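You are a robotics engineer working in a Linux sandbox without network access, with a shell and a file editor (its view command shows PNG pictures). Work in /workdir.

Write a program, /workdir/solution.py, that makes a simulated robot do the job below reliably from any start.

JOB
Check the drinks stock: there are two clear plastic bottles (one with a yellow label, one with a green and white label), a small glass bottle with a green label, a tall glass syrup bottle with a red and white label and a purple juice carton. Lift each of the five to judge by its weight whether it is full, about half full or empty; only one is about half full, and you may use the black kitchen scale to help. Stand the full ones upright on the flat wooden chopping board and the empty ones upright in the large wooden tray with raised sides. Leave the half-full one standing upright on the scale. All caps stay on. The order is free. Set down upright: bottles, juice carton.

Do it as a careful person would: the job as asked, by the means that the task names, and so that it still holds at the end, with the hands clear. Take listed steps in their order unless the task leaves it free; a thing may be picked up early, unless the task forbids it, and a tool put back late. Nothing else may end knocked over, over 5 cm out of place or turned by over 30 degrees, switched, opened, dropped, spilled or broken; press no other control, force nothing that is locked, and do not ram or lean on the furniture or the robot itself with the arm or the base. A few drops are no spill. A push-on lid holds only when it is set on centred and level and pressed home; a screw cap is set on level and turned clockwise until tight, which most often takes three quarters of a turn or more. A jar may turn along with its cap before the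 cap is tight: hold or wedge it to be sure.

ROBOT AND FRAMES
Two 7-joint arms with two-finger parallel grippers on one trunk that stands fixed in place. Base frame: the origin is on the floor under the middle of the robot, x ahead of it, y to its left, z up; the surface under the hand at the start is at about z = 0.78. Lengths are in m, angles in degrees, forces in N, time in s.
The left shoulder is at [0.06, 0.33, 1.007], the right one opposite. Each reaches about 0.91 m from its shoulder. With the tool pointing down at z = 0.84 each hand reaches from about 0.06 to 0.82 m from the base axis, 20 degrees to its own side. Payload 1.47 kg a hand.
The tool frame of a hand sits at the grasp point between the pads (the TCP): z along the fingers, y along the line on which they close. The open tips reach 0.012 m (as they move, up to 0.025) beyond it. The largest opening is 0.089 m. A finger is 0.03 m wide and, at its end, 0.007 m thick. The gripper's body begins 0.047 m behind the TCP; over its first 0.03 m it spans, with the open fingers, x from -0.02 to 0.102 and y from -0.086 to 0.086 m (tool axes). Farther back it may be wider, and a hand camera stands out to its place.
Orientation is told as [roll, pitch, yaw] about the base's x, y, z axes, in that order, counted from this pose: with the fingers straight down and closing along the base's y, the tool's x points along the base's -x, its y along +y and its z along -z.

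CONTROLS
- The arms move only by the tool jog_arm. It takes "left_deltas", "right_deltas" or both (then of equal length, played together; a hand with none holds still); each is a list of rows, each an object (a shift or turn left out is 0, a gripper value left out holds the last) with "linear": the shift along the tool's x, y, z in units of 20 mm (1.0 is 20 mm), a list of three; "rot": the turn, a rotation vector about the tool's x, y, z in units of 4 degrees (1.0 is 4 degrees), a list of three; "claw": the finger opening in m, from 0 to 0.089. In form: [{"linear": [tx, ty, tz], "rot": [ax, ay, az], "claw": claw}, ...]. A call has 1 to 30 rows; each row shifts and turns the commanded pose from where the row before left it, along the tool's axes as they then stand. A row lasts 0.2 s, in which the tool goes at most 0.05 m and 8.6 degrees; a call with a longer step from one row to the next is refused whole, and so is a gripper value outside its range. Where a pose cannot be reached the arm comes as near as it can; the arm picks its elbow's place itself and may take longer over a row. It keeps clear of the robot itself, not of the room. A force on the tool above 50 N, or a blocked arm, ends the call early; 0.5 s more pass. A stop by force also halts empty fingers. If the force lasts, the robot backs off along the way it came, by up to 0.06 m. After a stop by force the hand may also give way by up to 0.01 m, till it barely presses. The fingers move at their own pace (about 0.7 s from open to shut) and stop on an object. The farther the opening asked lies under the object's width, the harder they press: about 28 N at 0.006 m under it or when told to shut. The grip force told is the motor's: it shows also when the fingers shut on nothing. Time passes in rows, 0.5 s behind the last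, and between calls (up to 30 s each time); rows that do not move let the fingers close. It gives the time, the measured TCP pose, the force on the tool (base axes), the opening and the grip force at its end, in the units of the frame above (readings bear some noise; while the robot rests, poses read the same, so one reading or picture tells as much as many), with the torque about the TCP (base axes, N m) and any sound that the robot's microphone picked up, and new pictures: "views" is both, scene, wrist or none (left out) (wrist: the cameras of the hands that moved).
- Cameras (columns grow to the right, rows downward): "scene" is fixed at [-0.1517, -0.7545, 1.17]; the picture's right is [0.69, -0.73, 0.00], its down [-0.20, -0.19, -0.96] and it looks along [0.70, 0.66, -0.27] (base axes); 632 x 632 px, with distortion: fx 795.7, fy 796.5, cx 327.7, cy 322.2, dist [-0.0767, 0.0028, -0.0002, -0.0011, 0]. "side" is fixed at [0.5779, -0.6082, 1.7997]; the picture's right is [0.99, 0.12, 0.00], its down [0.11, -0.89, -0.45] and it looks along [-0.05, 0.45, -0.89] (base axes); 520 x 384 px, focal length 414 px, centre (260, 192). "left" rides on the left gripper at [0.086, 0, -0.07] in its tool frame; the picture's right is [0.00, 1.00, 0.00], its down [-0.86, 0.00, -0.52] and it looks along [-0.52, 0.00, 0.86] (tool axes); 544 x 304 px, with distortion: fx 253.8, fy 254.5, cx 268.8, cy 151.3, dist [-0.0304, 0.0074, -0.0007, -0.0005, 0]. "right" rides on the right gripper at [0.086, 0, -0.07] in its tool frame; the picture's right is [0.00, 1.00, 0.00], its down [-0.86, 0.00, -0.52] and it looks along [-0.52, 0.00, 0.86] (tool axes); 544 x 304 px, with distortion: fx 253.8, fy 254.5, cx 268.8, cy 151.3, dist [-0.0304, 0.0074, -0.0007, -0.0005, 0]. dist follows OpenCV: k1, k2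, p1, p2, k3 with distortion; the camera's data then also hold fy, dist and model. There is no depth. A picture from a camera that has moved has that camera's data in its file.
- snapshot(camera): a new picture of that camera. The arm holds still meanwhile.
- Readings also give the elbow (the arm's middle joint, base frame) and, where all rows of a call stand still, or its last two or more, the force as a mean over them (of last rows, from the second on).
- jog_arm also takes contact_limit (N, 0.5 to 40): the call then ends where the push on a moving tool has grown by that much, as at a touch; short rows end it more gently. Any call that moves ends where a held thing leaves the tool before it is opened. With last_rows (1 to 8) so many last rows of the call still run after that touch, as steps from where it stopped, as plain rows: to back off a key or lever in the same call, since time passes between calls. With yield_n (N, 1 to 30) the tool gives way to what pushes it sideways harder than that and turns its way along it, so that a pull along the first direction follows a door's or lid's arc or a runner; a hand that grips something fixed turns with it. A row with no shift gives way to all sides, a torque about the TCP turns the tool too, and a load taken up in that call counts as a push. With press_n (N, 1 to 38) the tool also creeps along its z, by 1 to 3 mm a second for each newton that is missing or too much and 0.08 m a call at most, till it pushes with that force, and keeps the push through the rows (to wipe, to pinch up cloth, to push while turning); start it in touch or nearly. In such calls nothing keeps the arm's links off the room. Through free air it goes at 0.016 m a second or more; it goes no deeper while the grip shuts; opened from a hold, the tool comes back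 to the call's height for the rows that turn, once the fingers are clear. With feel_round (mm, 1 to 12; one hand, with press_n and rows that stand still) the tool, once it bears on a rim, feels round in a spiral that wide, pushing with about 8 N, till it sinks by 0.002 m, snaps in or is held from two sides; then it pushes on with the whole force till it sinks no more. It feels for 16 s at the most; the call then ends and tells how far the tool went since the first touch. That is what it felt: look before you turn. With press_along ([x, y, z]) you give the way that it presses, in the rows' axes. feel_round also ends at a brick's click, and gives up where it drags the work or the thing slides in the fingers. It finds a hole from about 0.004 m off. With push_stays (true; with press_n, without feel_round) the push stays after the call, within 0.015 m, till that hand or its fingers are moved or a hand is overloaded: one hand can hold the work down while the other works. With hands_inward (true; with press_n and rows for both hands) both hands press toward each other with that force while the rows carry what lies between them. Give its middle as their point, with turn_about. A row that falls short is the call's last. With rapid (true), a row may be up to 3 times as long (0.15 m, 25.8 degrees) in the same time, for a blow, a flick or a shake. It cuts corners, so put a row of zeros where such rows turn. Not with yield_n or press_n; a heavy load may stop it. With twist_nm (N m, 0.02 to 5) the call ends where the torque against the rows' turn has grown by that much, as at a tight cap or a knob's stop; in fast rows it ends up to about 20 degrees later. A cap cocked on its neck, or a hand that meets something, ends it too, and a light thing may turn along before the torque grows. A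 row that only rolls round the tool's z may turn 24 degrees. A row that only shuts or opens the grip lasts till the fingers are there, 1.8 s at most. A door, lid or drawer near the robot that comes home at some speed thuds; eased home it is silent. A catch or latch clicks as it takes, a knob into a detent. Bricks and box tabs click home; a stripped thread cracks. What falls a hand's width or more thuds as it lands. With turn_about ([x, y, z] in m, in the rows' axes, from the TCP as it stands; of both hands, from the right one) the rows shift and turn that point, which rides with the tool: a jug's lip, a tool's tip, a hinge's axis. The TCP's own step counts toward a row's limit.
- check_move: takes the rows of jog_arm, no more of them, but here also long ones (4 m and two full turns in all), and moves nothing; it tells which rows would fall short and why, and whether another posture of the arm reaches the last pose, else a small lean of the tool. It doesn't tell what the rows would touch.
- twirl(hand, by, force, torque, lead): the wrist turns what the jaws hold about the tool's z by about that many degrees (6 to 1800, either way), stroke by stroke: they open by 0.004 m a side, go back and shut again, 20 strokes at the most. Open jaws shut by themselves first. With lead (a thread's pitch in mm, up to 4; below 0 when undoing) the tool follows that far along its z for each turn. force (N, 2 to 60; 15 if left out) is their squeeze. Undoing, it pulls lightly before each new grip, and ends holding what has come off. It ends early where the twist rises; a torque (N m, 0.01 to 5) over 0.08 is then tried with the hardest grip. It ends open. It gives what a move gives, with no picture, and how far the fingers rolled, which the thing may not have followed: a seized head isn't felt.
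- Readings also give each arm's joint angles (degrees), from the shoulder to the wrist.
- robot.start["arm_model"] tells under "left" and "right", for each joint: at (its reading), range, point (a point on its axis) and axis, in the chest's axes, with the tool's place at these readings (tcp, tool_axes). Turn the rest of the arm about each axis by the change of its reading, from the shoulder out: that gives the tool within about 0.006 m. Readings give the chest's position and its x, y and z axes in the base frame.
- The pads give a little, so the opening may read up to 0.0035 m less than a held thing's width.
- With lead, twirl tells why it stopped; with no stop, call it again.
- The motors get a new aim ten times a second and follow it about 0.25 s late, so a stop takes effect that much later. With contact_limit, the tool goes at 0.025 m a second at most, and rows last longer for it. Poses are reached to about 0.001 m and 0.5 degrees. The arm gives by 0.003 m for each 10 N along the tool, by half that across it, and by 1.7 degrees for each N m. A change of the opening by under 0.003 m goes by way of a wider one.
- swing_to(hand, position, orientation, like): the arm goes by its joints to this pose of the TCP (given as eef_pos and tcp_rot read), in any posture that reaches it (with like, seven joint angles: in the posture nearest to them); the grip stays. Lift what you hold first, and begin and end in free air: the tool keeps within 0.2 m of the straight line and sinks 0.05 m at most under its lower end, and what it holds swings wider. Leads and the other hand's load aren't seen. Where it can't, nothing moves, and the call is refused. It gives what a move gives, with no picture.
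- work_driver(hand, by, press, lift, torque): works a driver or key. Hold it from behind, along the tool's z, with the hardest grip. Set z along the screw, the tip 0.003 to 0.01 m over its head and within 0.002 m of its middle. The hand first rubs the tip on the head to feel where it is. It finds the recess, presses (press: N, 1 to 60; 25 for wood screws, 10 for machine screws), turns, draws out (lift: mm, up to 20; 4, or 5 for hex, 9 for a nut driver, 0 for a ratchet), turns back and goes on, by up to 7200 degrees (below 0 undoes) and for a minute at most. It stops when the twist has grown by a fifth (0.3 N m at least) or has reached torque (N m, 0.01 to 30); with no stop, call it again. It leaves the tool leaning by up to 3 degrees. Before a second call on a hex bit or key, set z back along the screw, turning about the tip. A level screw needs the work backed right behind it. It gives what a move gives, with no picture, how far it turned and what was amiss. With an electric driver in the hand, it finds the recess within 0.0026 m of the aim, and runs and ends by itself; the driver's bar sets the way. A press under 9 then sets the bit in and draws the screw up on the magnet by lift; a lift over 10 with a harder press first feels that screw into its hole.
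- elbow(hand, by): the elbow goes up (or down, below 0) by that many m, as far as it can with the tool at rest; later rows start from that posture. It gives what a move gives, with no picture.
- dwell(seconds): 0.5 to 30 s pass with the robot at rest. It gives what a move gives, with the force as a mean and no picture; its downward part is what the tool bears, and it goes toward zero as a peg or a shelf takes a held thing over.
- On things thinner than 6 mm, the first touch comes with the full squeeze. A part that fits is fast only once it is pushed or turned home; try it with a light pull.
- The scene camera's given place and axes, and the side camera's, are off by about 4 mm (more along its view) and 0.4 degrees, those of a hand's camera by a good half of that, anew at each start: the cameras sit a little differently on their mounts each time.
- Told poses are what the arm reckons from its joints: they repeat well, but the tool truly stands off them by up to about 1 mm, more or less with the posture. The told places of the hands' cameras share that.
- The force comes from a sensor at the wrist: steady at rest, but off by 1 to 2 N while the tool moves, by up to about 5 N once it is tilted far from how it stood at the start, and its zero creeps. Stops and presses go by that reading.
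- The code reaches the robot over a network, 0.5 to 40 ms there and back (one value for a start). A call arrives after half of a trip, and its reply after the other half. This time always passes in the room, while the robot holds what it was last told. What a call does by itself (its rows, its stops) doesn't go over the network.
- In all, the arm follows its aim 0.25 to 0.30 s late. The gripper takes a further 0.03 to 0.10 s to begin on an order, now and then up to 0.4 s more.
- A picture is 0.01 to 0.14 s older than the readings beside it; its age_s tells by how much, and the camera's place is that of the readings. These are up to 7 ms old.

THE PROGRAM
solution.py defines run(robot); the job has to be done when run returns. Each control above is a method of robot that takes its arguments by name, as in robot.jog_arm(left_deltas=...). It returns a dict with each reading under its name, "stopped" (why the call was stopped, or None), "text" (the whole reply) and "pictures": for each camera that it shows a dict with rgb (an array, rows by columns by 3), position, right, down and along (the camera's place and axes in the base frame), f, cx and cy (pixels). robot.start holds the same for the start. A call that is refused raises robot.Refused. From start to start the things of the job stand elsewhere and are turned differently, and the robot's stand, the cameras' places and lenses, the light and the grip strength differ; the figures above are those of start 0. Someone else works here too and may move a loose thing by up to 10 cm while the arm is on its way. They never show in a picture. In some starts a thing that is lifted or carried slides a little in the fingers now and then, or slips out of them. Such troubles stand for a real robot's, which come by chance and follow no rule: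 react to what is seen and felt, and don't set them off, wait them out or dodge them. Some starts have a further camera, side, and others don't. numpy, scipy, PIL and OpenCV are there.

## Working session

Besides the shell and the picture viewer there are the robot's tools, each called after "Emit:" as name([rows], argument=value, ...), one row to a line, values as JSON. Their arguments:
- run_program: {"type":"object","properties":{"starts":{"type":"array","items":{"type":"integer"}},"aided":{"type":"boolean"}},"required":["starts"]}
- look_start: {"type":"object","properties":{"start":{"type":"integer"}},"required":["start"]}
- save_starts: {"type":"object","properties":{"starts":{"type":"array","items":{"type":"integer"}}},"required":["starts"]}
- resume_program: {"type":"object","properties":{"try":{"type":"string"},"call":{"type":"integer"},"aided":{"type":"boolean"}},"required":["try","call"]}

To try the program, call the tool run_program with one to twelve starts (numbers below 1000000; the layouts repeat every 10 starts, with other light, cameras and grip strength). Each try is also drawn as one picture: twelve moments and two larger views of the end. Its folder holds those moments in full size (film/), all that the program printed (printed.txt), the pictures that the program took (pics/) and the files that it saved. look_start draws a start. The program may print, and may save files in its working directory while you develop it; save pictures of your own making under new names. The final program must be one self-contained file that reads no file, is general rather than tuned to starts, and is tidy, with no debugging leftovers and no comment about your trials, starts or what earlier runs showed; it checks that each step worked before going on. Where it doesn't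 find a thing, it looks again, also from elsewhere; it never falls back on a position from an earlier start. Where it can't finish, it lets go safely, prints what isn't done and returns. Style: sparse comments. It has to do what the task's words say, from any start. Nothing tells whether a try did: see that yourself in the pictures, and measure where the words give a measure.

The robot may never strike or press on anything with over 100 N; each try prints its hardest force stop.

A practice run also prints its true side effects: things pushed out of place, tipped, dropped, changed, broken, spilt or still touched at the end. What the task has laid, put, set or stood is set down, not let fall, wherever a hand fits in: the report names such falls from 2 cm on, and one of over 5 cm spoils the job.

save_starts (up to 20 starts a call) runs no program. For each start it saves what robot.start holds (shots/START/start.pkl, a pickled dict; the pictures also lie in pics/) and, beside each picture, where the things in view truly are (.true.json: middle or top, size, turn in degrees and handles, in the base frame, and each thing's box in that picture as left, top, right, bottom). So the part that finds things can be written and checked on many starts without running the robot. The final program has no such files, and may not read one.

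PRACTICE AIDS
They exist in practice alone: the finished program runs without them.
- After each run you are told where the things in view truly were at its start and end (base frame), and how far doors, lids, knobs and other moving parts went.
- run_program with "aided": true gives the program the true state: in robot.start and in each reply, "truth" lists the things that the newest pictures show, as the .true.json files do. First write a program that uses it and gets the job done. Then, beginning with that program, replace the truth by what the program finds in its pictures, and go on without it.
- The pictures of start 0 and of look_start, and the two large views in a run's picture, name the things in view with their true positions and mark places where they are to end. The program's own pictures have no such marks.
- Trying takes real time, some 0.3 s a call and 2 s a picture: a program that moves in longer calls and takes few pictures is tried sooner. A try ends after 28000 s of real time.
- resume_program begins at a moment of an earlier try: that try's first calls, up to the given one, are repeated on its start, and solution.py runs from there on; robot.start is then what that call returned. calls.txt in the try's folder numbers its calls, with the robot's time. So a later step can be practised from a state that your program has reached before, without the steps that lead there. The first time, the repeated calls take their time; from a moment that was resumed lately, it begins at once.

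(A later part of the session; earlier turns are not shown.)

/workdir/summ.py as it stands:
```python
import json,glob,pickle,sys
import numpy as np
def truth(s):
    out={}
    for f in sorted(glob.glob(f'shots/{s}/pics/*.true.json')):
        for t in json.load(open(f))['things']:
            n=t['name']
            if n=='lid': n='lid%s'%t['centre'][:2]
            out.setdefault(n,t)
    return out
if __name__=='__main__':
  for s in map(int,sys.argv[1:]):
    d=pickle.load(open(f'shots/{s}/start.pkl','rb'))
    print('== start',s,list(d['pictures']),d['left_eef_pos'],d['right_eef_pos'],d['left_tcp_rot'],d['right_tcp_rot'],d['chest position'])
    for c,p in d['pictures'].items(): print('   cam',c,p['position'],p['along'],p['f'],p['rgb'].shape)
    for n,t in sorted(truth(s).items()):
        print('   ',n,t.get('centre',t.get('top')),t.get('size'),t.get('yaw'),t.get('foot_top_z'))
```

View /workdir/v/mm0.png

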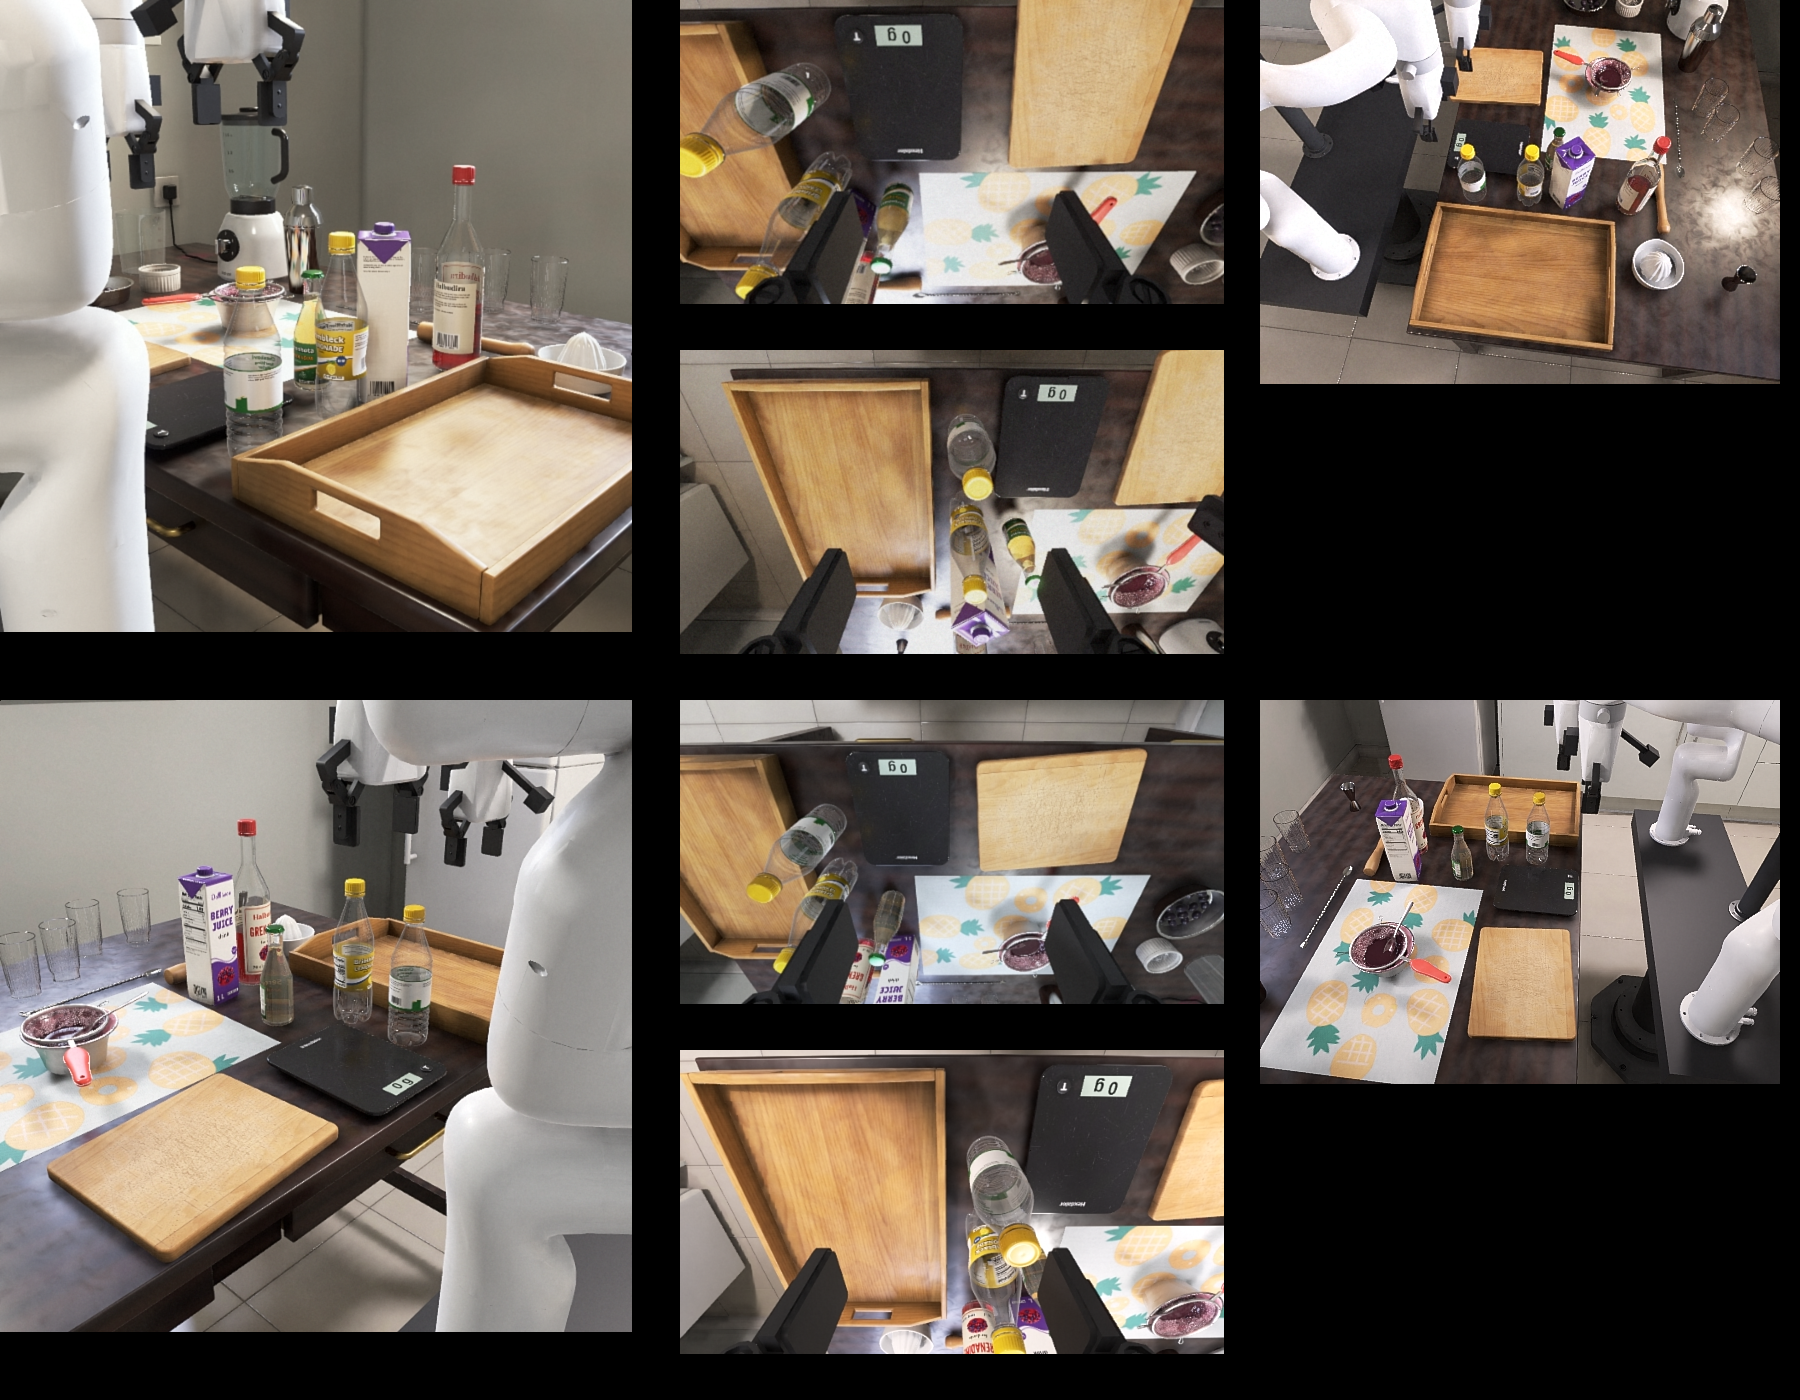

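View /workdir/v/mm2.png

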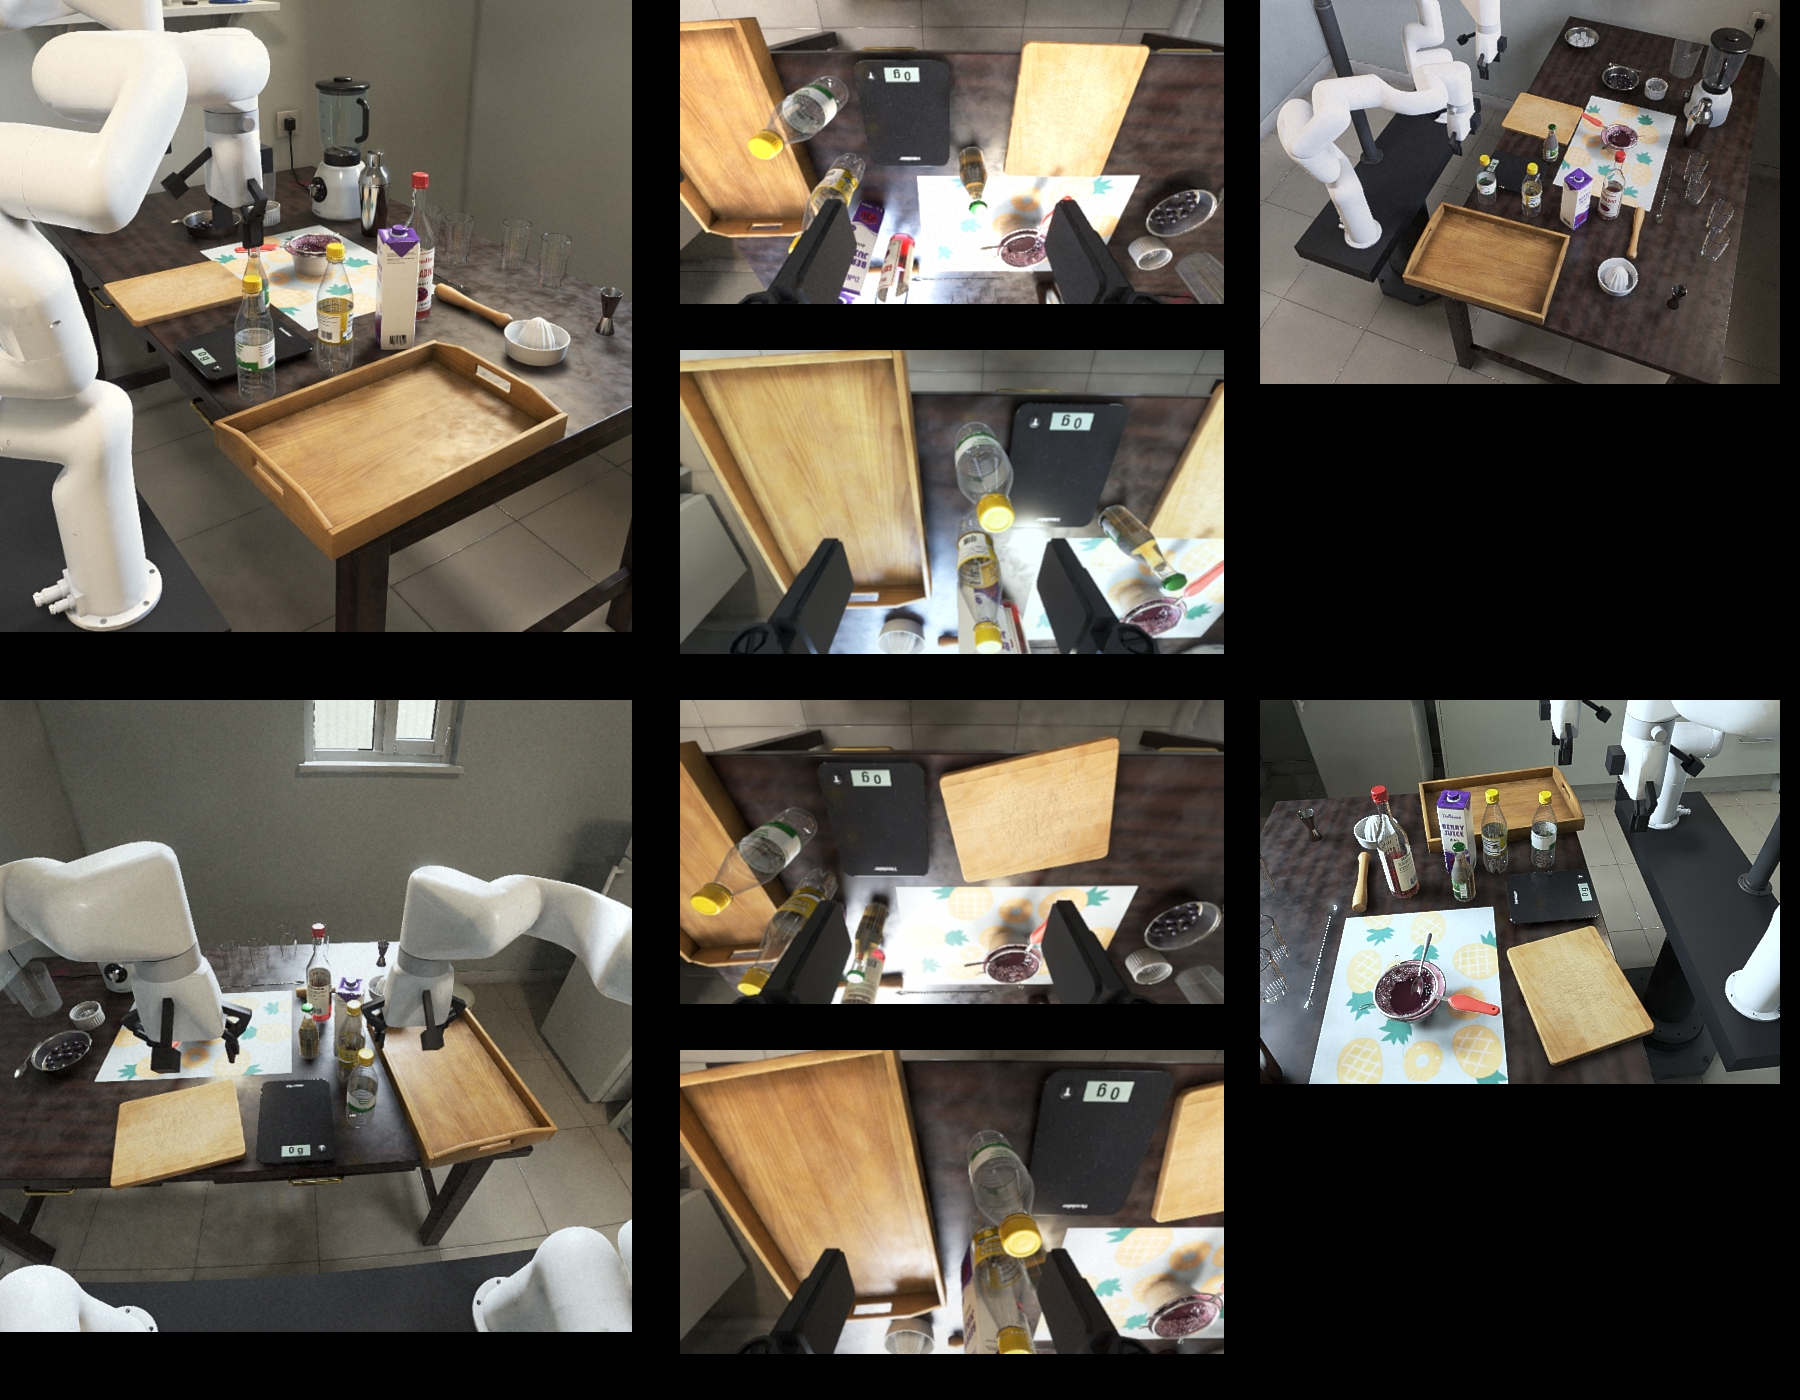

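View /workdir/v/mm4.png

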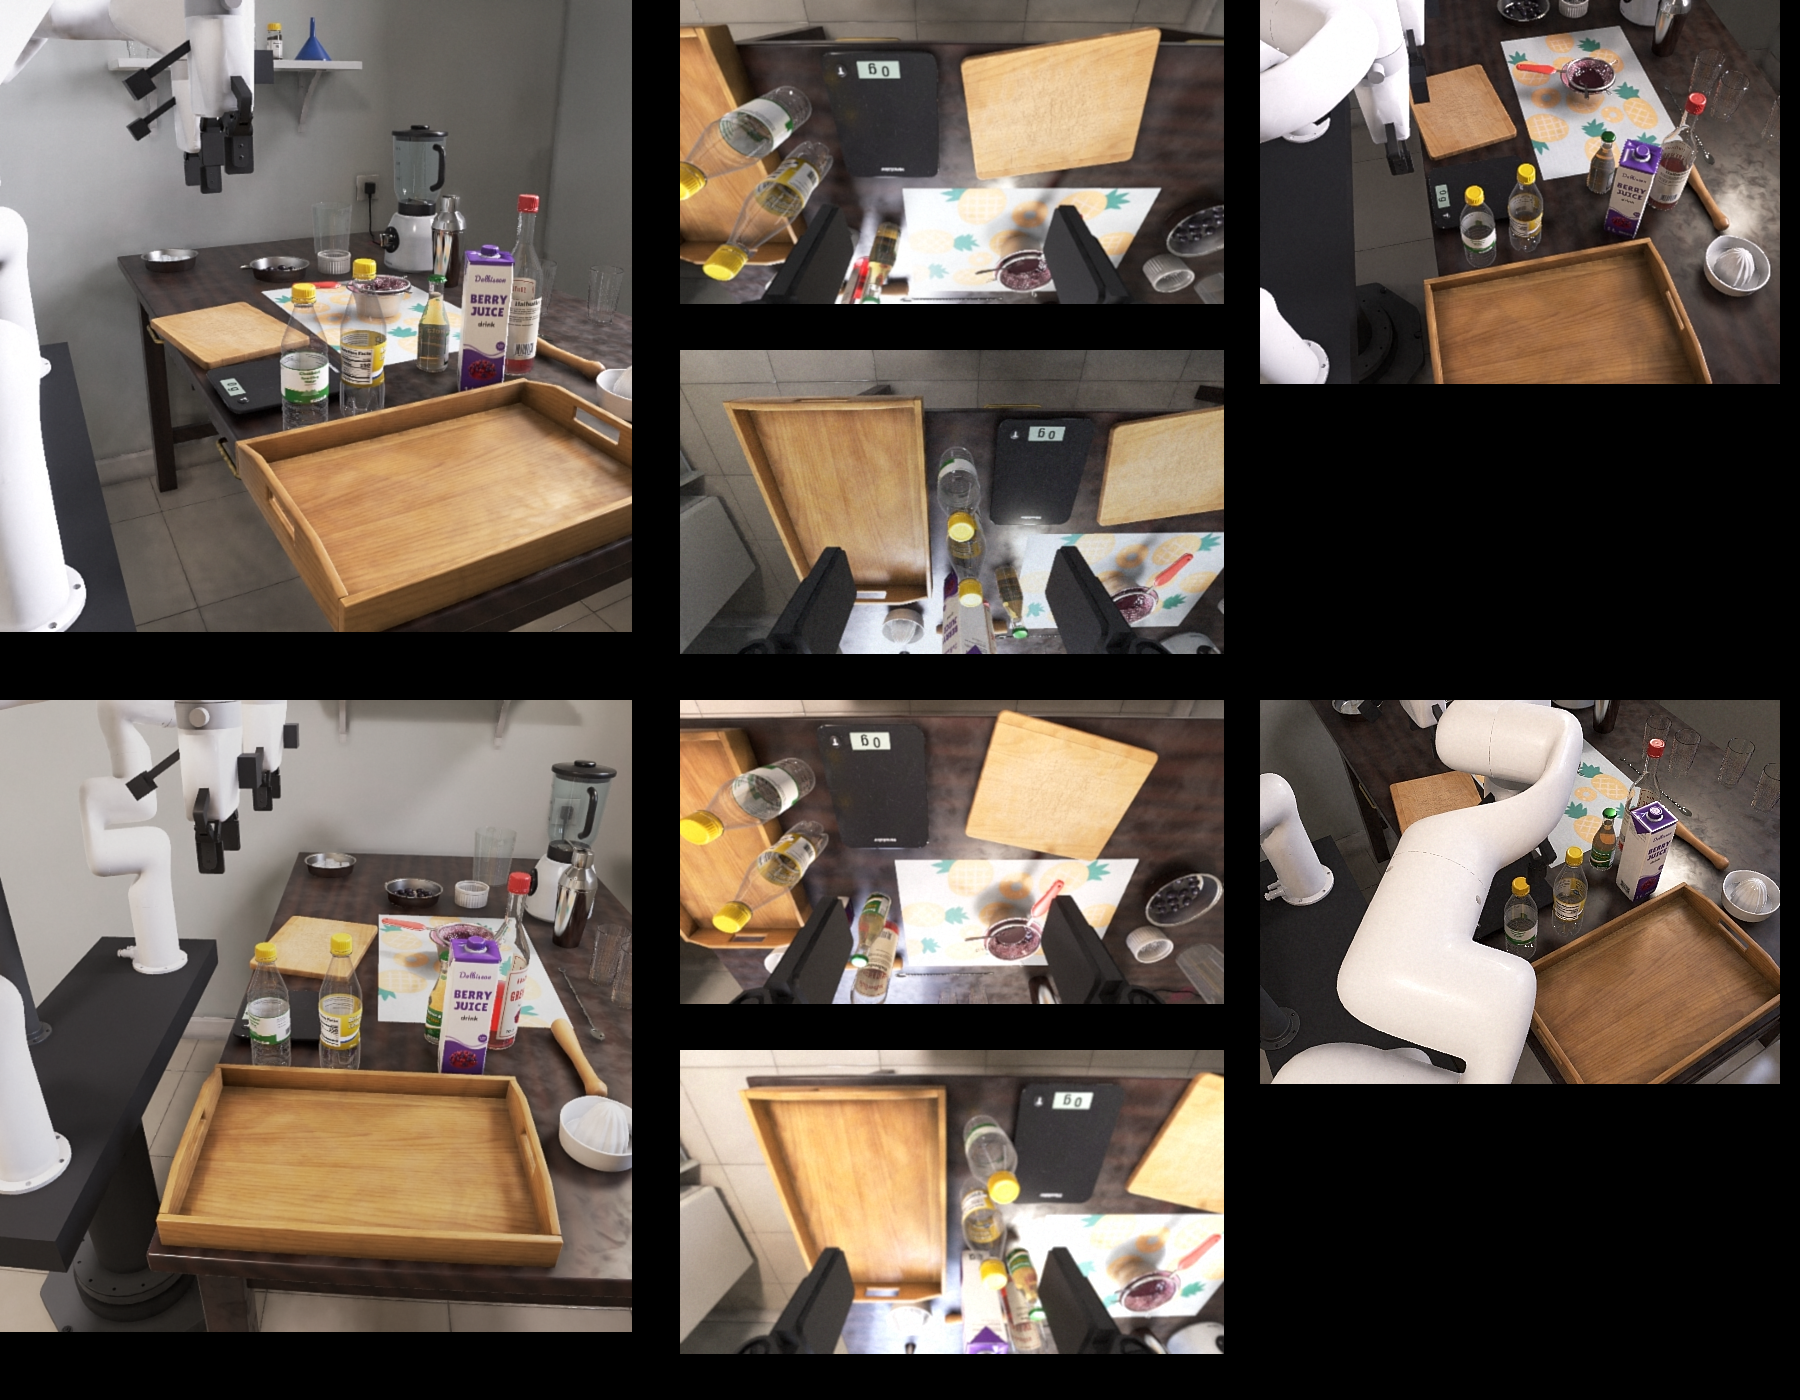

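View /workdir/v/mm6.png

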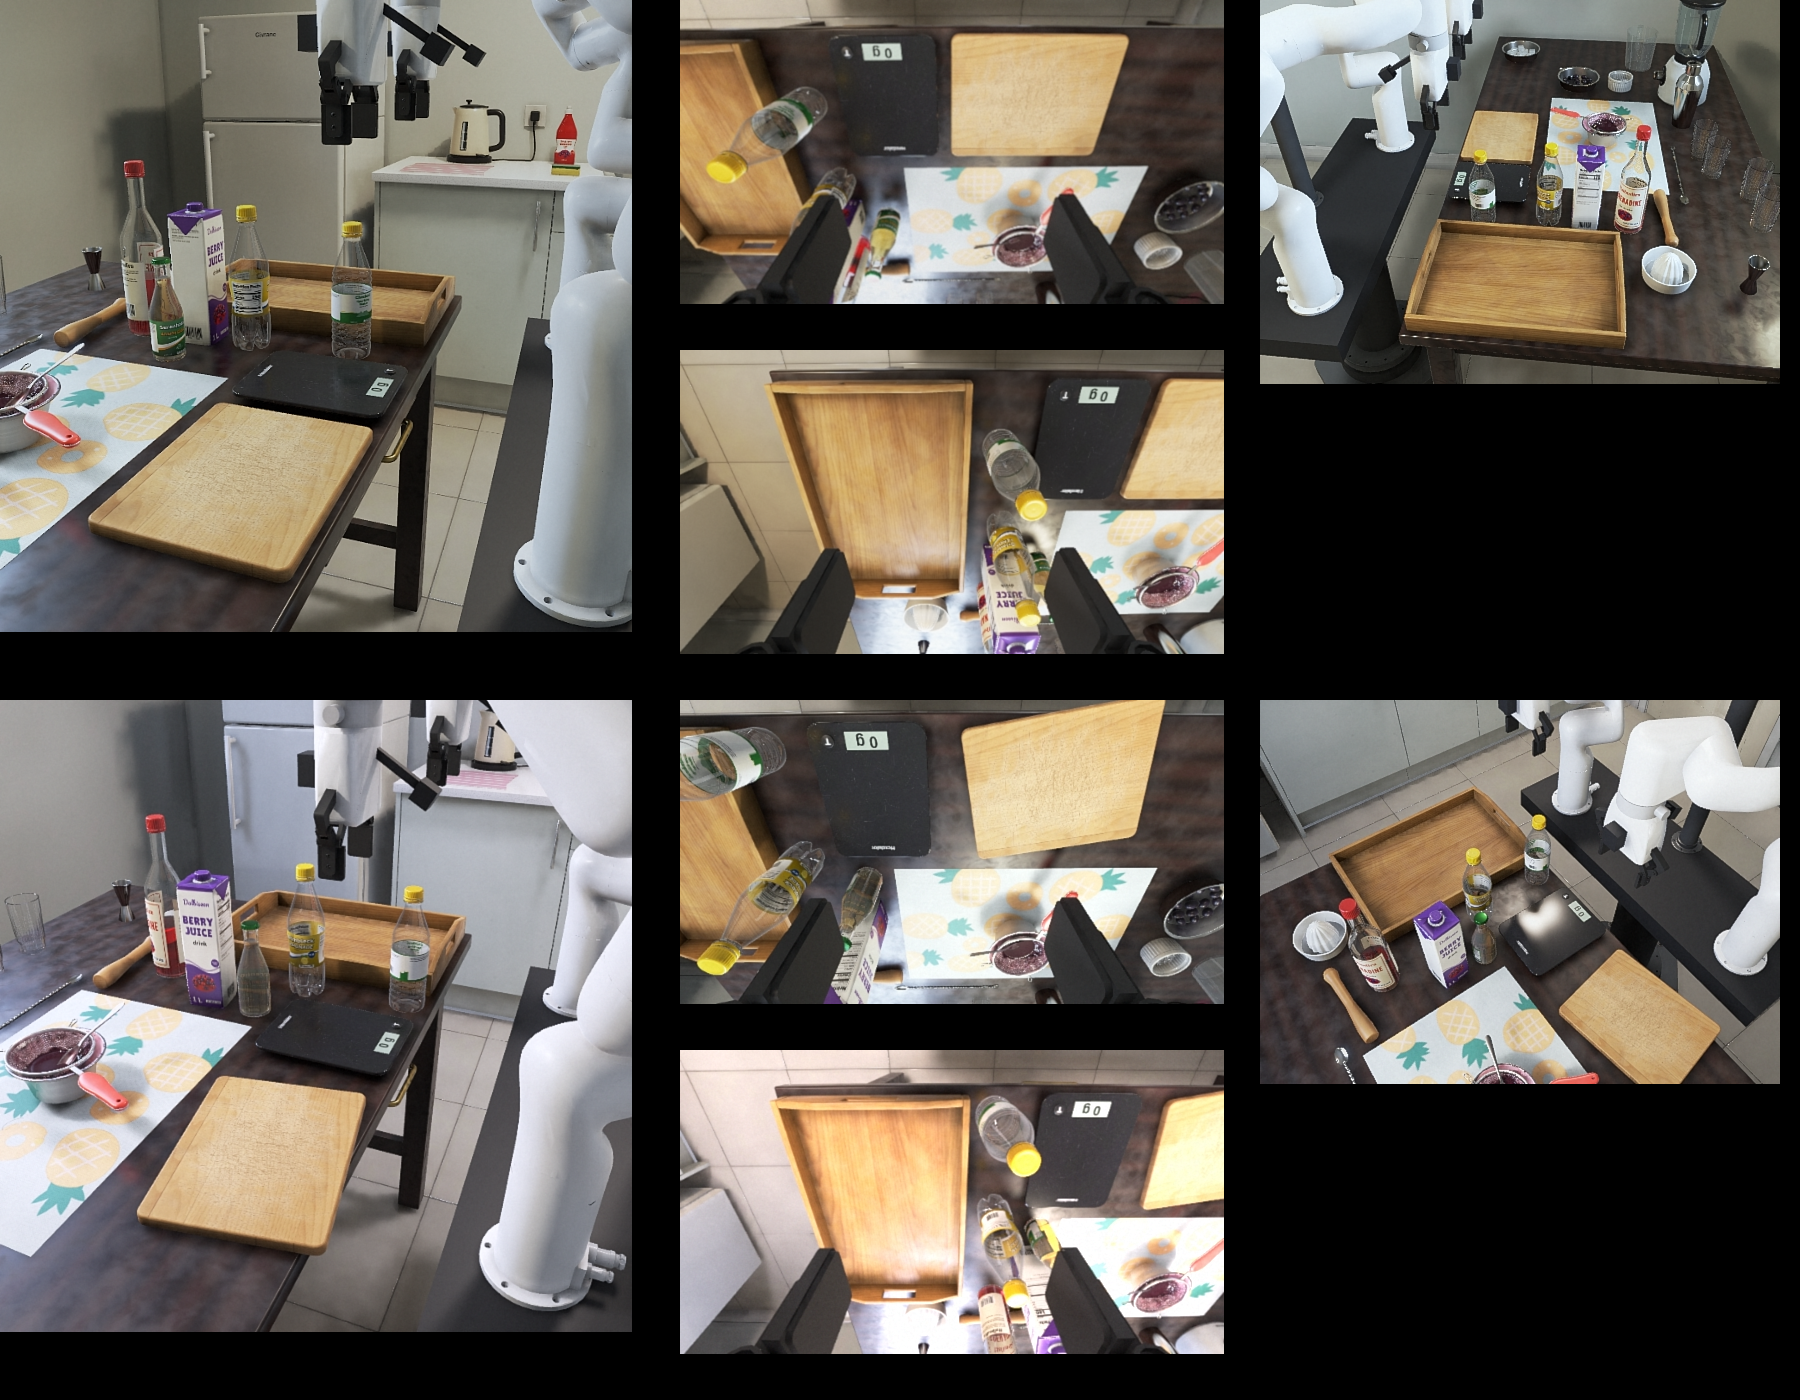

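View /workdir/v/mm8.png

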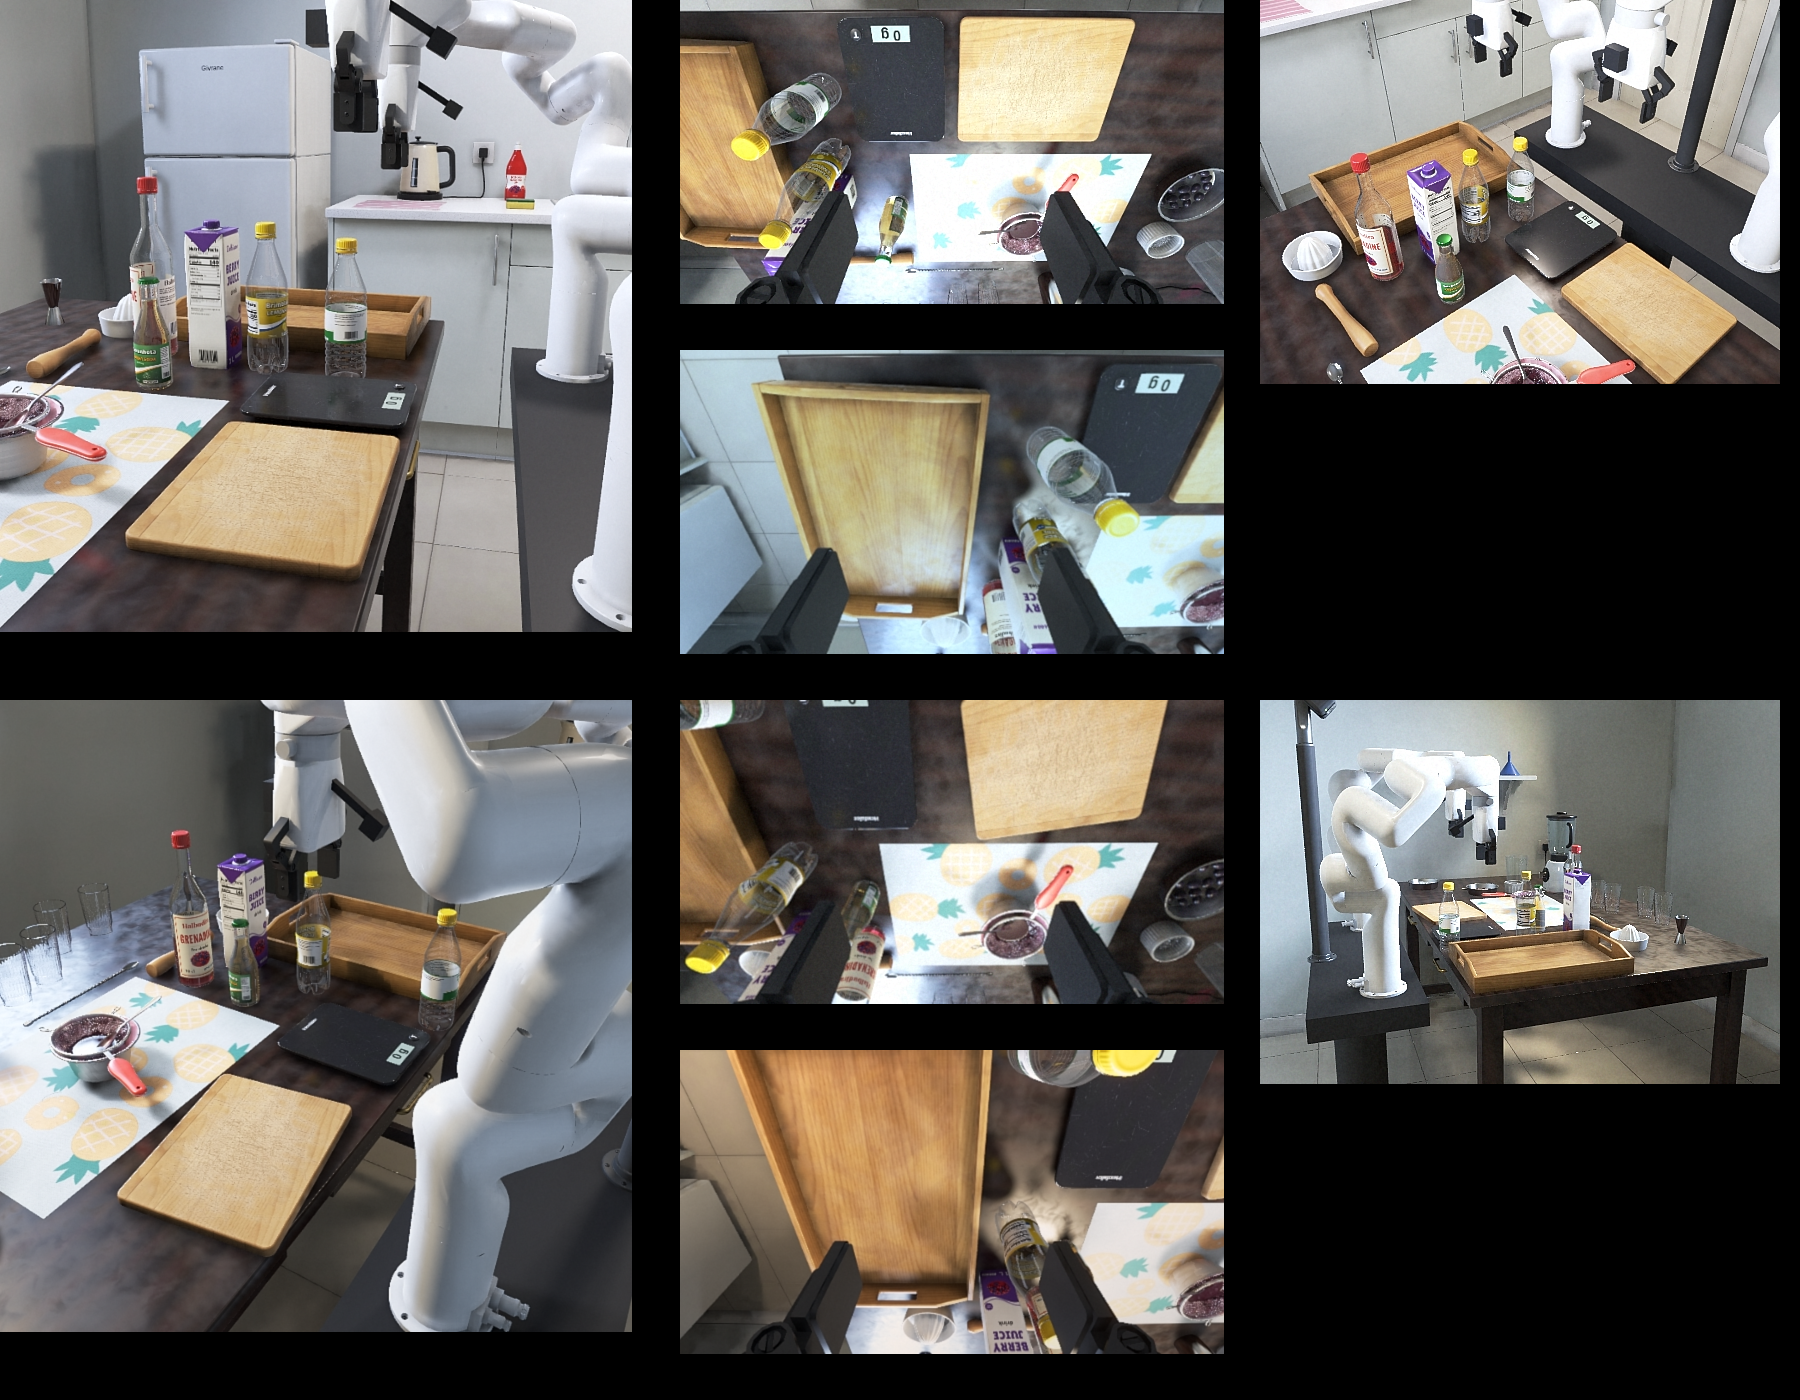

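```bash
cd /workdir; python3 summ.py 12 13 14 15 16 17 18 19 | grep -E "==|cam scene|grenadine|board "; grep -o '"name": "[a-z ]*"' -h shots/*/pics/*.true.json | sort | uniq -c
```

```text
== start 12 ['scene', 'right', 'left', 'side'] [0.331, 0.2096, 1.1264] [0.3807, -0.0923, 1.1242] [0.0, 0.1, 0.0] [0.0, 0.0, -0.1] [0.0, 0.0001, 1.0068]
   cam scene [-0.0261  0.0025  1.496 ] [ 0.6024  0.0202 -0.7979] 323.3 (632, 632, 3)
    board [0.471, 0.398, 0.796] [0.258, 0.198] -1.0 None
    grenadine bottle [0.841, 0.035, 0.929] [0.072, 0.072, 0.298] -22.0 [0.78, 1.078]
    wooden board [0.471, 0.398, 0.788] [0.28, 0.22, 0.016] -1.0 [0.78, 0.796]
== start 13 ['scene', 'right', 'left', 'side'] [0.3615, 0.1507, 1.1233] [0.3401, -0.1916, 1.1865] [0.0, 0.0, 0.0] [-0.1, -0.1, 0.2] [-0.0001, -0.0, 1.007]
   cam scene [-0.0863  0.7416  1.2029] [ 0.5751 -0.7408 -0.3471] 673.8 (632, 632, 3)
    board [0.459, 0.297, 0.796] [0.258, 0.198] 103.0 None
    grenadine bottle [0.842, -0.046, 0.929] [0.072, 0.072, 0.298] 69.0 [0.78, 1.078]
    wooden board [0.459, 0.297, 0.788] [0.28, 0.22, 0.016] 103.0 [0.78, 0.796]
== start 14 ['scene', 'right', 'left', 'side'] [0.3774, 0.1034, 1.1328] [0.4, -0.2339, 1.0786] [0.0, 0.0, 0.0] [-0.1, -0.1, -0.1] [0.0, -0.0, 1.007]
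   cam scene [ 0.2858 -0.983   1.2815] [ 0.2855  0.878  -0.3843] 551.8 (632, 632, 3)
    board [0.456, 0.255, 0.796] [0.258, 0.198] -80.0 None
    grenadine bottle [0.863, -0.116, 0.929] [0.072, 0.072, 0.298] 169.0 [0.78, 1.078]
    wooden board [0.456, 0.255, 0.788] [0.28, 0.22, 0.016] -80.0 [0.78, 0.796]
== start 15 ['scene', 'right', 'left', 'side'] [0.3671, 0.1371, 1.1501] [0.3365, -0.2, 1.168] [0.0, 0.0, 0.1] [-0.1, 0.1, 0.1] [0.0001, -0.0001, 1.0069]
   cam scene [ 0.2959 -0.9794  1.2516] [ 0.2316  0.9094 -0.3454] 542.7 (632, 632, 3)
    board [0.428, 0.343, 0.796] [0.258, 0.198] 77.0 None
    grenadine bottle [0.774, -0.006, 0.929] [0.072, 0.072, 0.298] 72.0 [0.78, 1.078]
    wooden board [0.428, 0.343, 0.788] [0.28, 0.22, 0.016] 77.0 [0.78, 0.796]
== start 16 ['scene', 'right', 'left', 'side'] [0.3696, 0.1297, 1.184] [0.372, -0.1222, 1.1211] [0.0, 0.0, 0.0] [0.0, 0.0, 0.0] [0.0001, -0.0, 1.0072]
   cam scene [0.2765 0.9632 1.1861] [ 0.1845 -0.9301 -0.3177] 676.8 (632, 632, 3)
    board [0.42, 0.33, 0.796] [0.258, 0.198] -90.0 None
    grenadine bottle [0.804, -0.052, 0.929] [0.072, 0.072, 0.298] -31.0 [0.78, 1.078]
    wooden board [0.42, 0.33, 0.788] [0.28, 0.22, 0.016] -90.0 [0.78, 0.796]
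== start 17 ['scene', 'right', 'left', 'side'] [0.3786, 0.0995, 1.0971] [0.4122, -0.2107, 1.0943] [0.1, 0.0, -0.1] [0.0, -0.1, 0.0] [0.0, 0.0002, 1.0068]
   cam scene [ 0.8317 -0.9484  1.1985] [-0.3171  0.882  -0.3486] 591.3 (632, 632, 3)
    board [0.406, 0.32, 0.796] [0.258, 0.198] -80.0 None
    grenadine bottle [0.811, -0.095, 0.929] [0.072, 0.072, 0.298] 124.0 [0.78, 1.078]
    wooden board [0.406, 0.32, 0.788] [0.28, 0.22, 0.016] -80.0 [0.78, 0.796]
== start 18 ['scene', 'right', 'left', 'side'] [0.3653, 0.1418, 1.1004] [0.3319, -0.2082, 1.1332] [0.1, 0.0, 0.0] [0.0, 0.0, 0.0] [0.0, -0.0001, 1.007]
   cam scene [0.1826 0.8679 1.3355] [ 0.2344 -0.8416 -0.4866] 677.0 (632, 632, 3)
    board [0.42, 0.28, 0.796] [0.258, 0.198] -90.0 None
    grenadine bottle [0.773, -0.15, 0.929] [0.072, 0.072, 0.298] 98.0 [0.78, 1.078]
    wooden board [0.42, 0.28, 0.788] [0.28, 0.22, 0.016] -90.0 [0.78, 0.796]
== start 19 ['scene', 'right', 'left', 'side'] [0.3775, 0.1042, 1.0874] [0.3405, -0.1938, 1.1635] [0.0, 0.0, 0.0] [0.0, 0.0, -0.1] [0.0, -0.0, 1.0069]
   cam scene [-0.0302 -0.0069  1.4939] [ 0.5626 -0.0539 -0.825 ] 326.9 (632, 632, 3)
    board [0.374, 0.289, 0.796] [0.258, 0.198] -81.0 None
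    grenadine bottle [0.762, -0.066, 0.929] [0.072, 0.072, 0.298] -112.0 [0.78, 1.078]
    wooden board [0.374, 0.289, 0.788] [0.28, 0.22, 0.016] -81.0 [0.78, 0.796]
     80 "name": "amber soda bottle"
     80 "name": "board"
     80 "name": "grenadine bottle"
     80 "name": "juice carton"
     80 "name": "kitchen scale pan"
     80 "name": "kitchen scale tare button"
     80 "name": "kitchen scale"
     80 "name": "lemonade bottle"
    264 "name": "lid"
      4 "name": "mesh strainer"
      8 "name": "right table drawer"
     80 "name": "soda water bottle"
      8 "name": "teaspoon"
     80 "name": "tray"
     76 "name": "wooden board"
     64 "name": "wooden tray"
```

```bash
cd /workdir; cat > util.py <<'E'
import pickle,numpy as np,cv2,json
from scipy.spatial.transform import Rotation as Rot
R0=np.diag([-1.,1,-1])
def rpy2R(r): return Rot.from_euler('xyz',r,degrees=True).as_matrix()@R0
def load(s): return pickle.load(open(f'/workdir/shots/{s}/start.pkl','rb'))
def proj(c,P):
    P=np.asarray(P,float); d=P-np.asarray(c['position'])
    z=d@np.asarray(c['along']); x=d@np.asarray(c['right'])/z; y=d@np.asarray(c['down'])/z
    k1,k2,p1,p2,k3=c.get('dist',[0]*5)
    r2=x*x+y*y; g=1+k1*r2+k2*r2*r2+k3*r2**3
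    xd=x*g+2*p1*x*y+p2*(r2+2*x*x); yd=y*g+p1*(r2+2*y*y)+2*p2*x*y
    return np.stack([c['f']*xd+c['cx'],c.get('fy',c['f'])*yd+c['cy']],-1)
E
cat > grip.py <<'E'
from util import *
tiles=[]
for s,cam,h,ax in [(5,'scene','right','x'),(15,'scene','right','x'),(16,'scene','left','x'),(3,'scene','right','y'),(8,'side','left','y'),(17,'scene','right','x')]:
    d=load(s); c=d['pictures'][cam]; p=np.array(d[h+'_eef_pos']); R=rpy2R(d[h+'_tcp_rot'])
    u=proj(c,p+R@[0,0,-0.1]); sc=np.linalg.norm(proj(c,p)-proj(c,p+R@[0,0,-0.1]))/0.1
    k=1700/sc if ax=='x' else 1300/sc
    M=np.array([[k,0,290-k*u[0]],[0,k,290-k*u[1]]])
    im=cv2.warpAffine(c['rgb'],M,(580,580),flags=cv2.INTER_CUBIC)
    for a in np.arange(-0.1,0.121,0.02):
        for z in np.arange(-0.26,0.041,0.02):
            q=[a,0,z] if ax=='x' else [0,a,z]
            v=proj(c,p+R@q); v=M@[v[0],v[1],1]
            col=(255,0,0) if abs(a)<1e-6 or abs(z)<1e-6 else (0,200,0)
            cv2.circle(im,(int(v[0]),int(v[1])),2,col,-1)
    tiles.append(im)
cv2.imwrite('v/grip.png',np.vstack([np.hstack(tiles[:3]),np.hstack(tiles[3:])])[:,:,::-1])
E
python3 grip.py
```

```text
(no output)
```

View /workdir/v/grip.png

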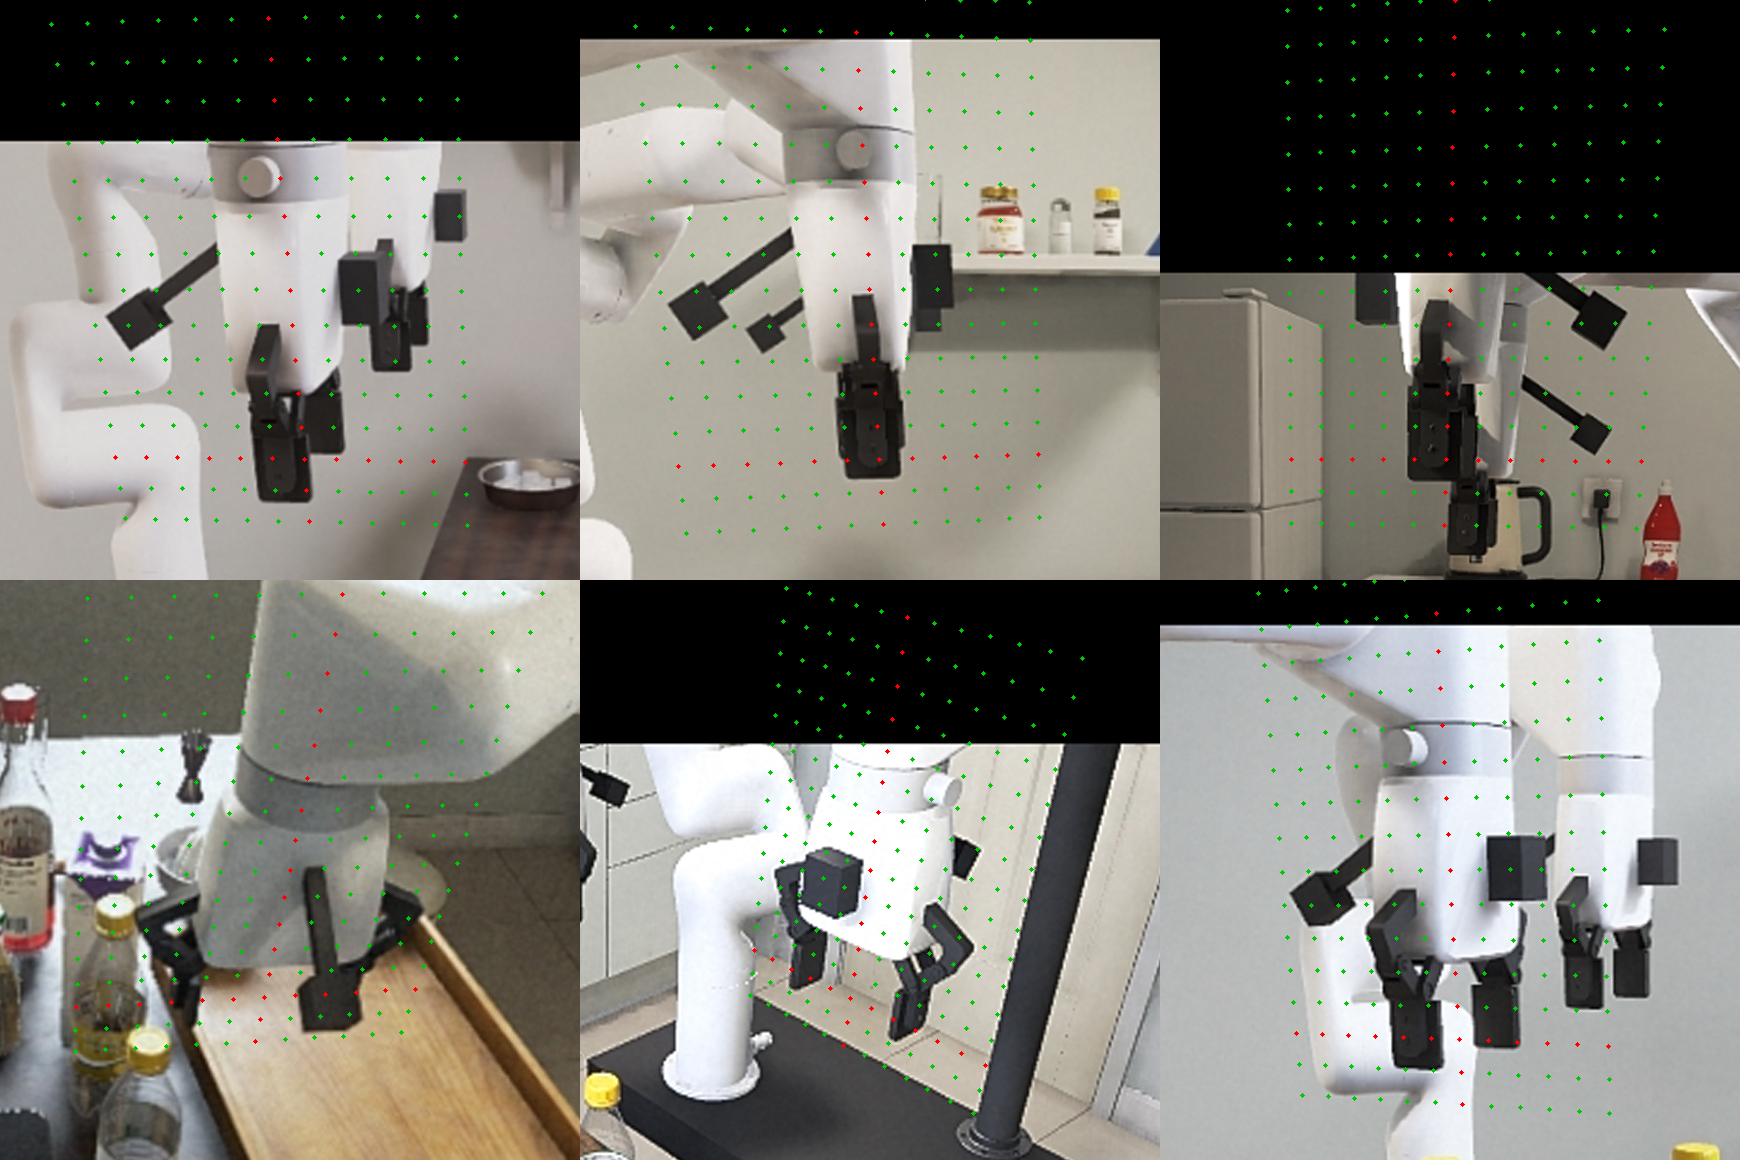

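```bash
cd /workdir; cat > prof.py <<'E'
from util import *
from summ import truth
tiles=[]
for s,n in [(8,'soda water bottle'),(8,'lemonade bottle'),(16,'amber soda bottle'),(0,'grenadine bottle'),(8,'juice carton'),(0,'juice carton')]:
    d=load(s); c=d['pictures']['scene']; p=np.array(truth(s)[n]['centre']); p[2]=0.78
    v=p-c['position']; v[2]=0; v/=np.linalg.norm(v); r=np.array([v[1],-v[0],0])
    a,z=np.meshgrid(np.arange(-0.05,0.05,1/2800),np.arange(0.32,-0.02,-1/2800))
    uv=proj(c,p+a[...,None]*r+z[...,None]*np.array([0,0,1.])).astype(np.float32)
    im=cv2.remap(c['rgb'],uv[...,0],uv[...,1],cv2.INTER_CUBIC)
    for zz in np.arange(0,0.31,0.02):
        y=int((0.32-zz)*2800); cv2.putText(im,'%d'%round(zz*1000),(0,y),0,0.45,(255,255,0),1)
        for aa in np.arange(-0.04,0.041,0.01): cv2.circle(im,(int((aa+0.05)*2800),y),1,(255,0,0) if abs(aa)<1e-6 else (0,255,255),-1)
    tiles.append(im)
cv2.imwrite('v/prof.png',np.hstack(tiles)[:,:,::-1])
E
python3 prof.py
```

```text
(no output)
```

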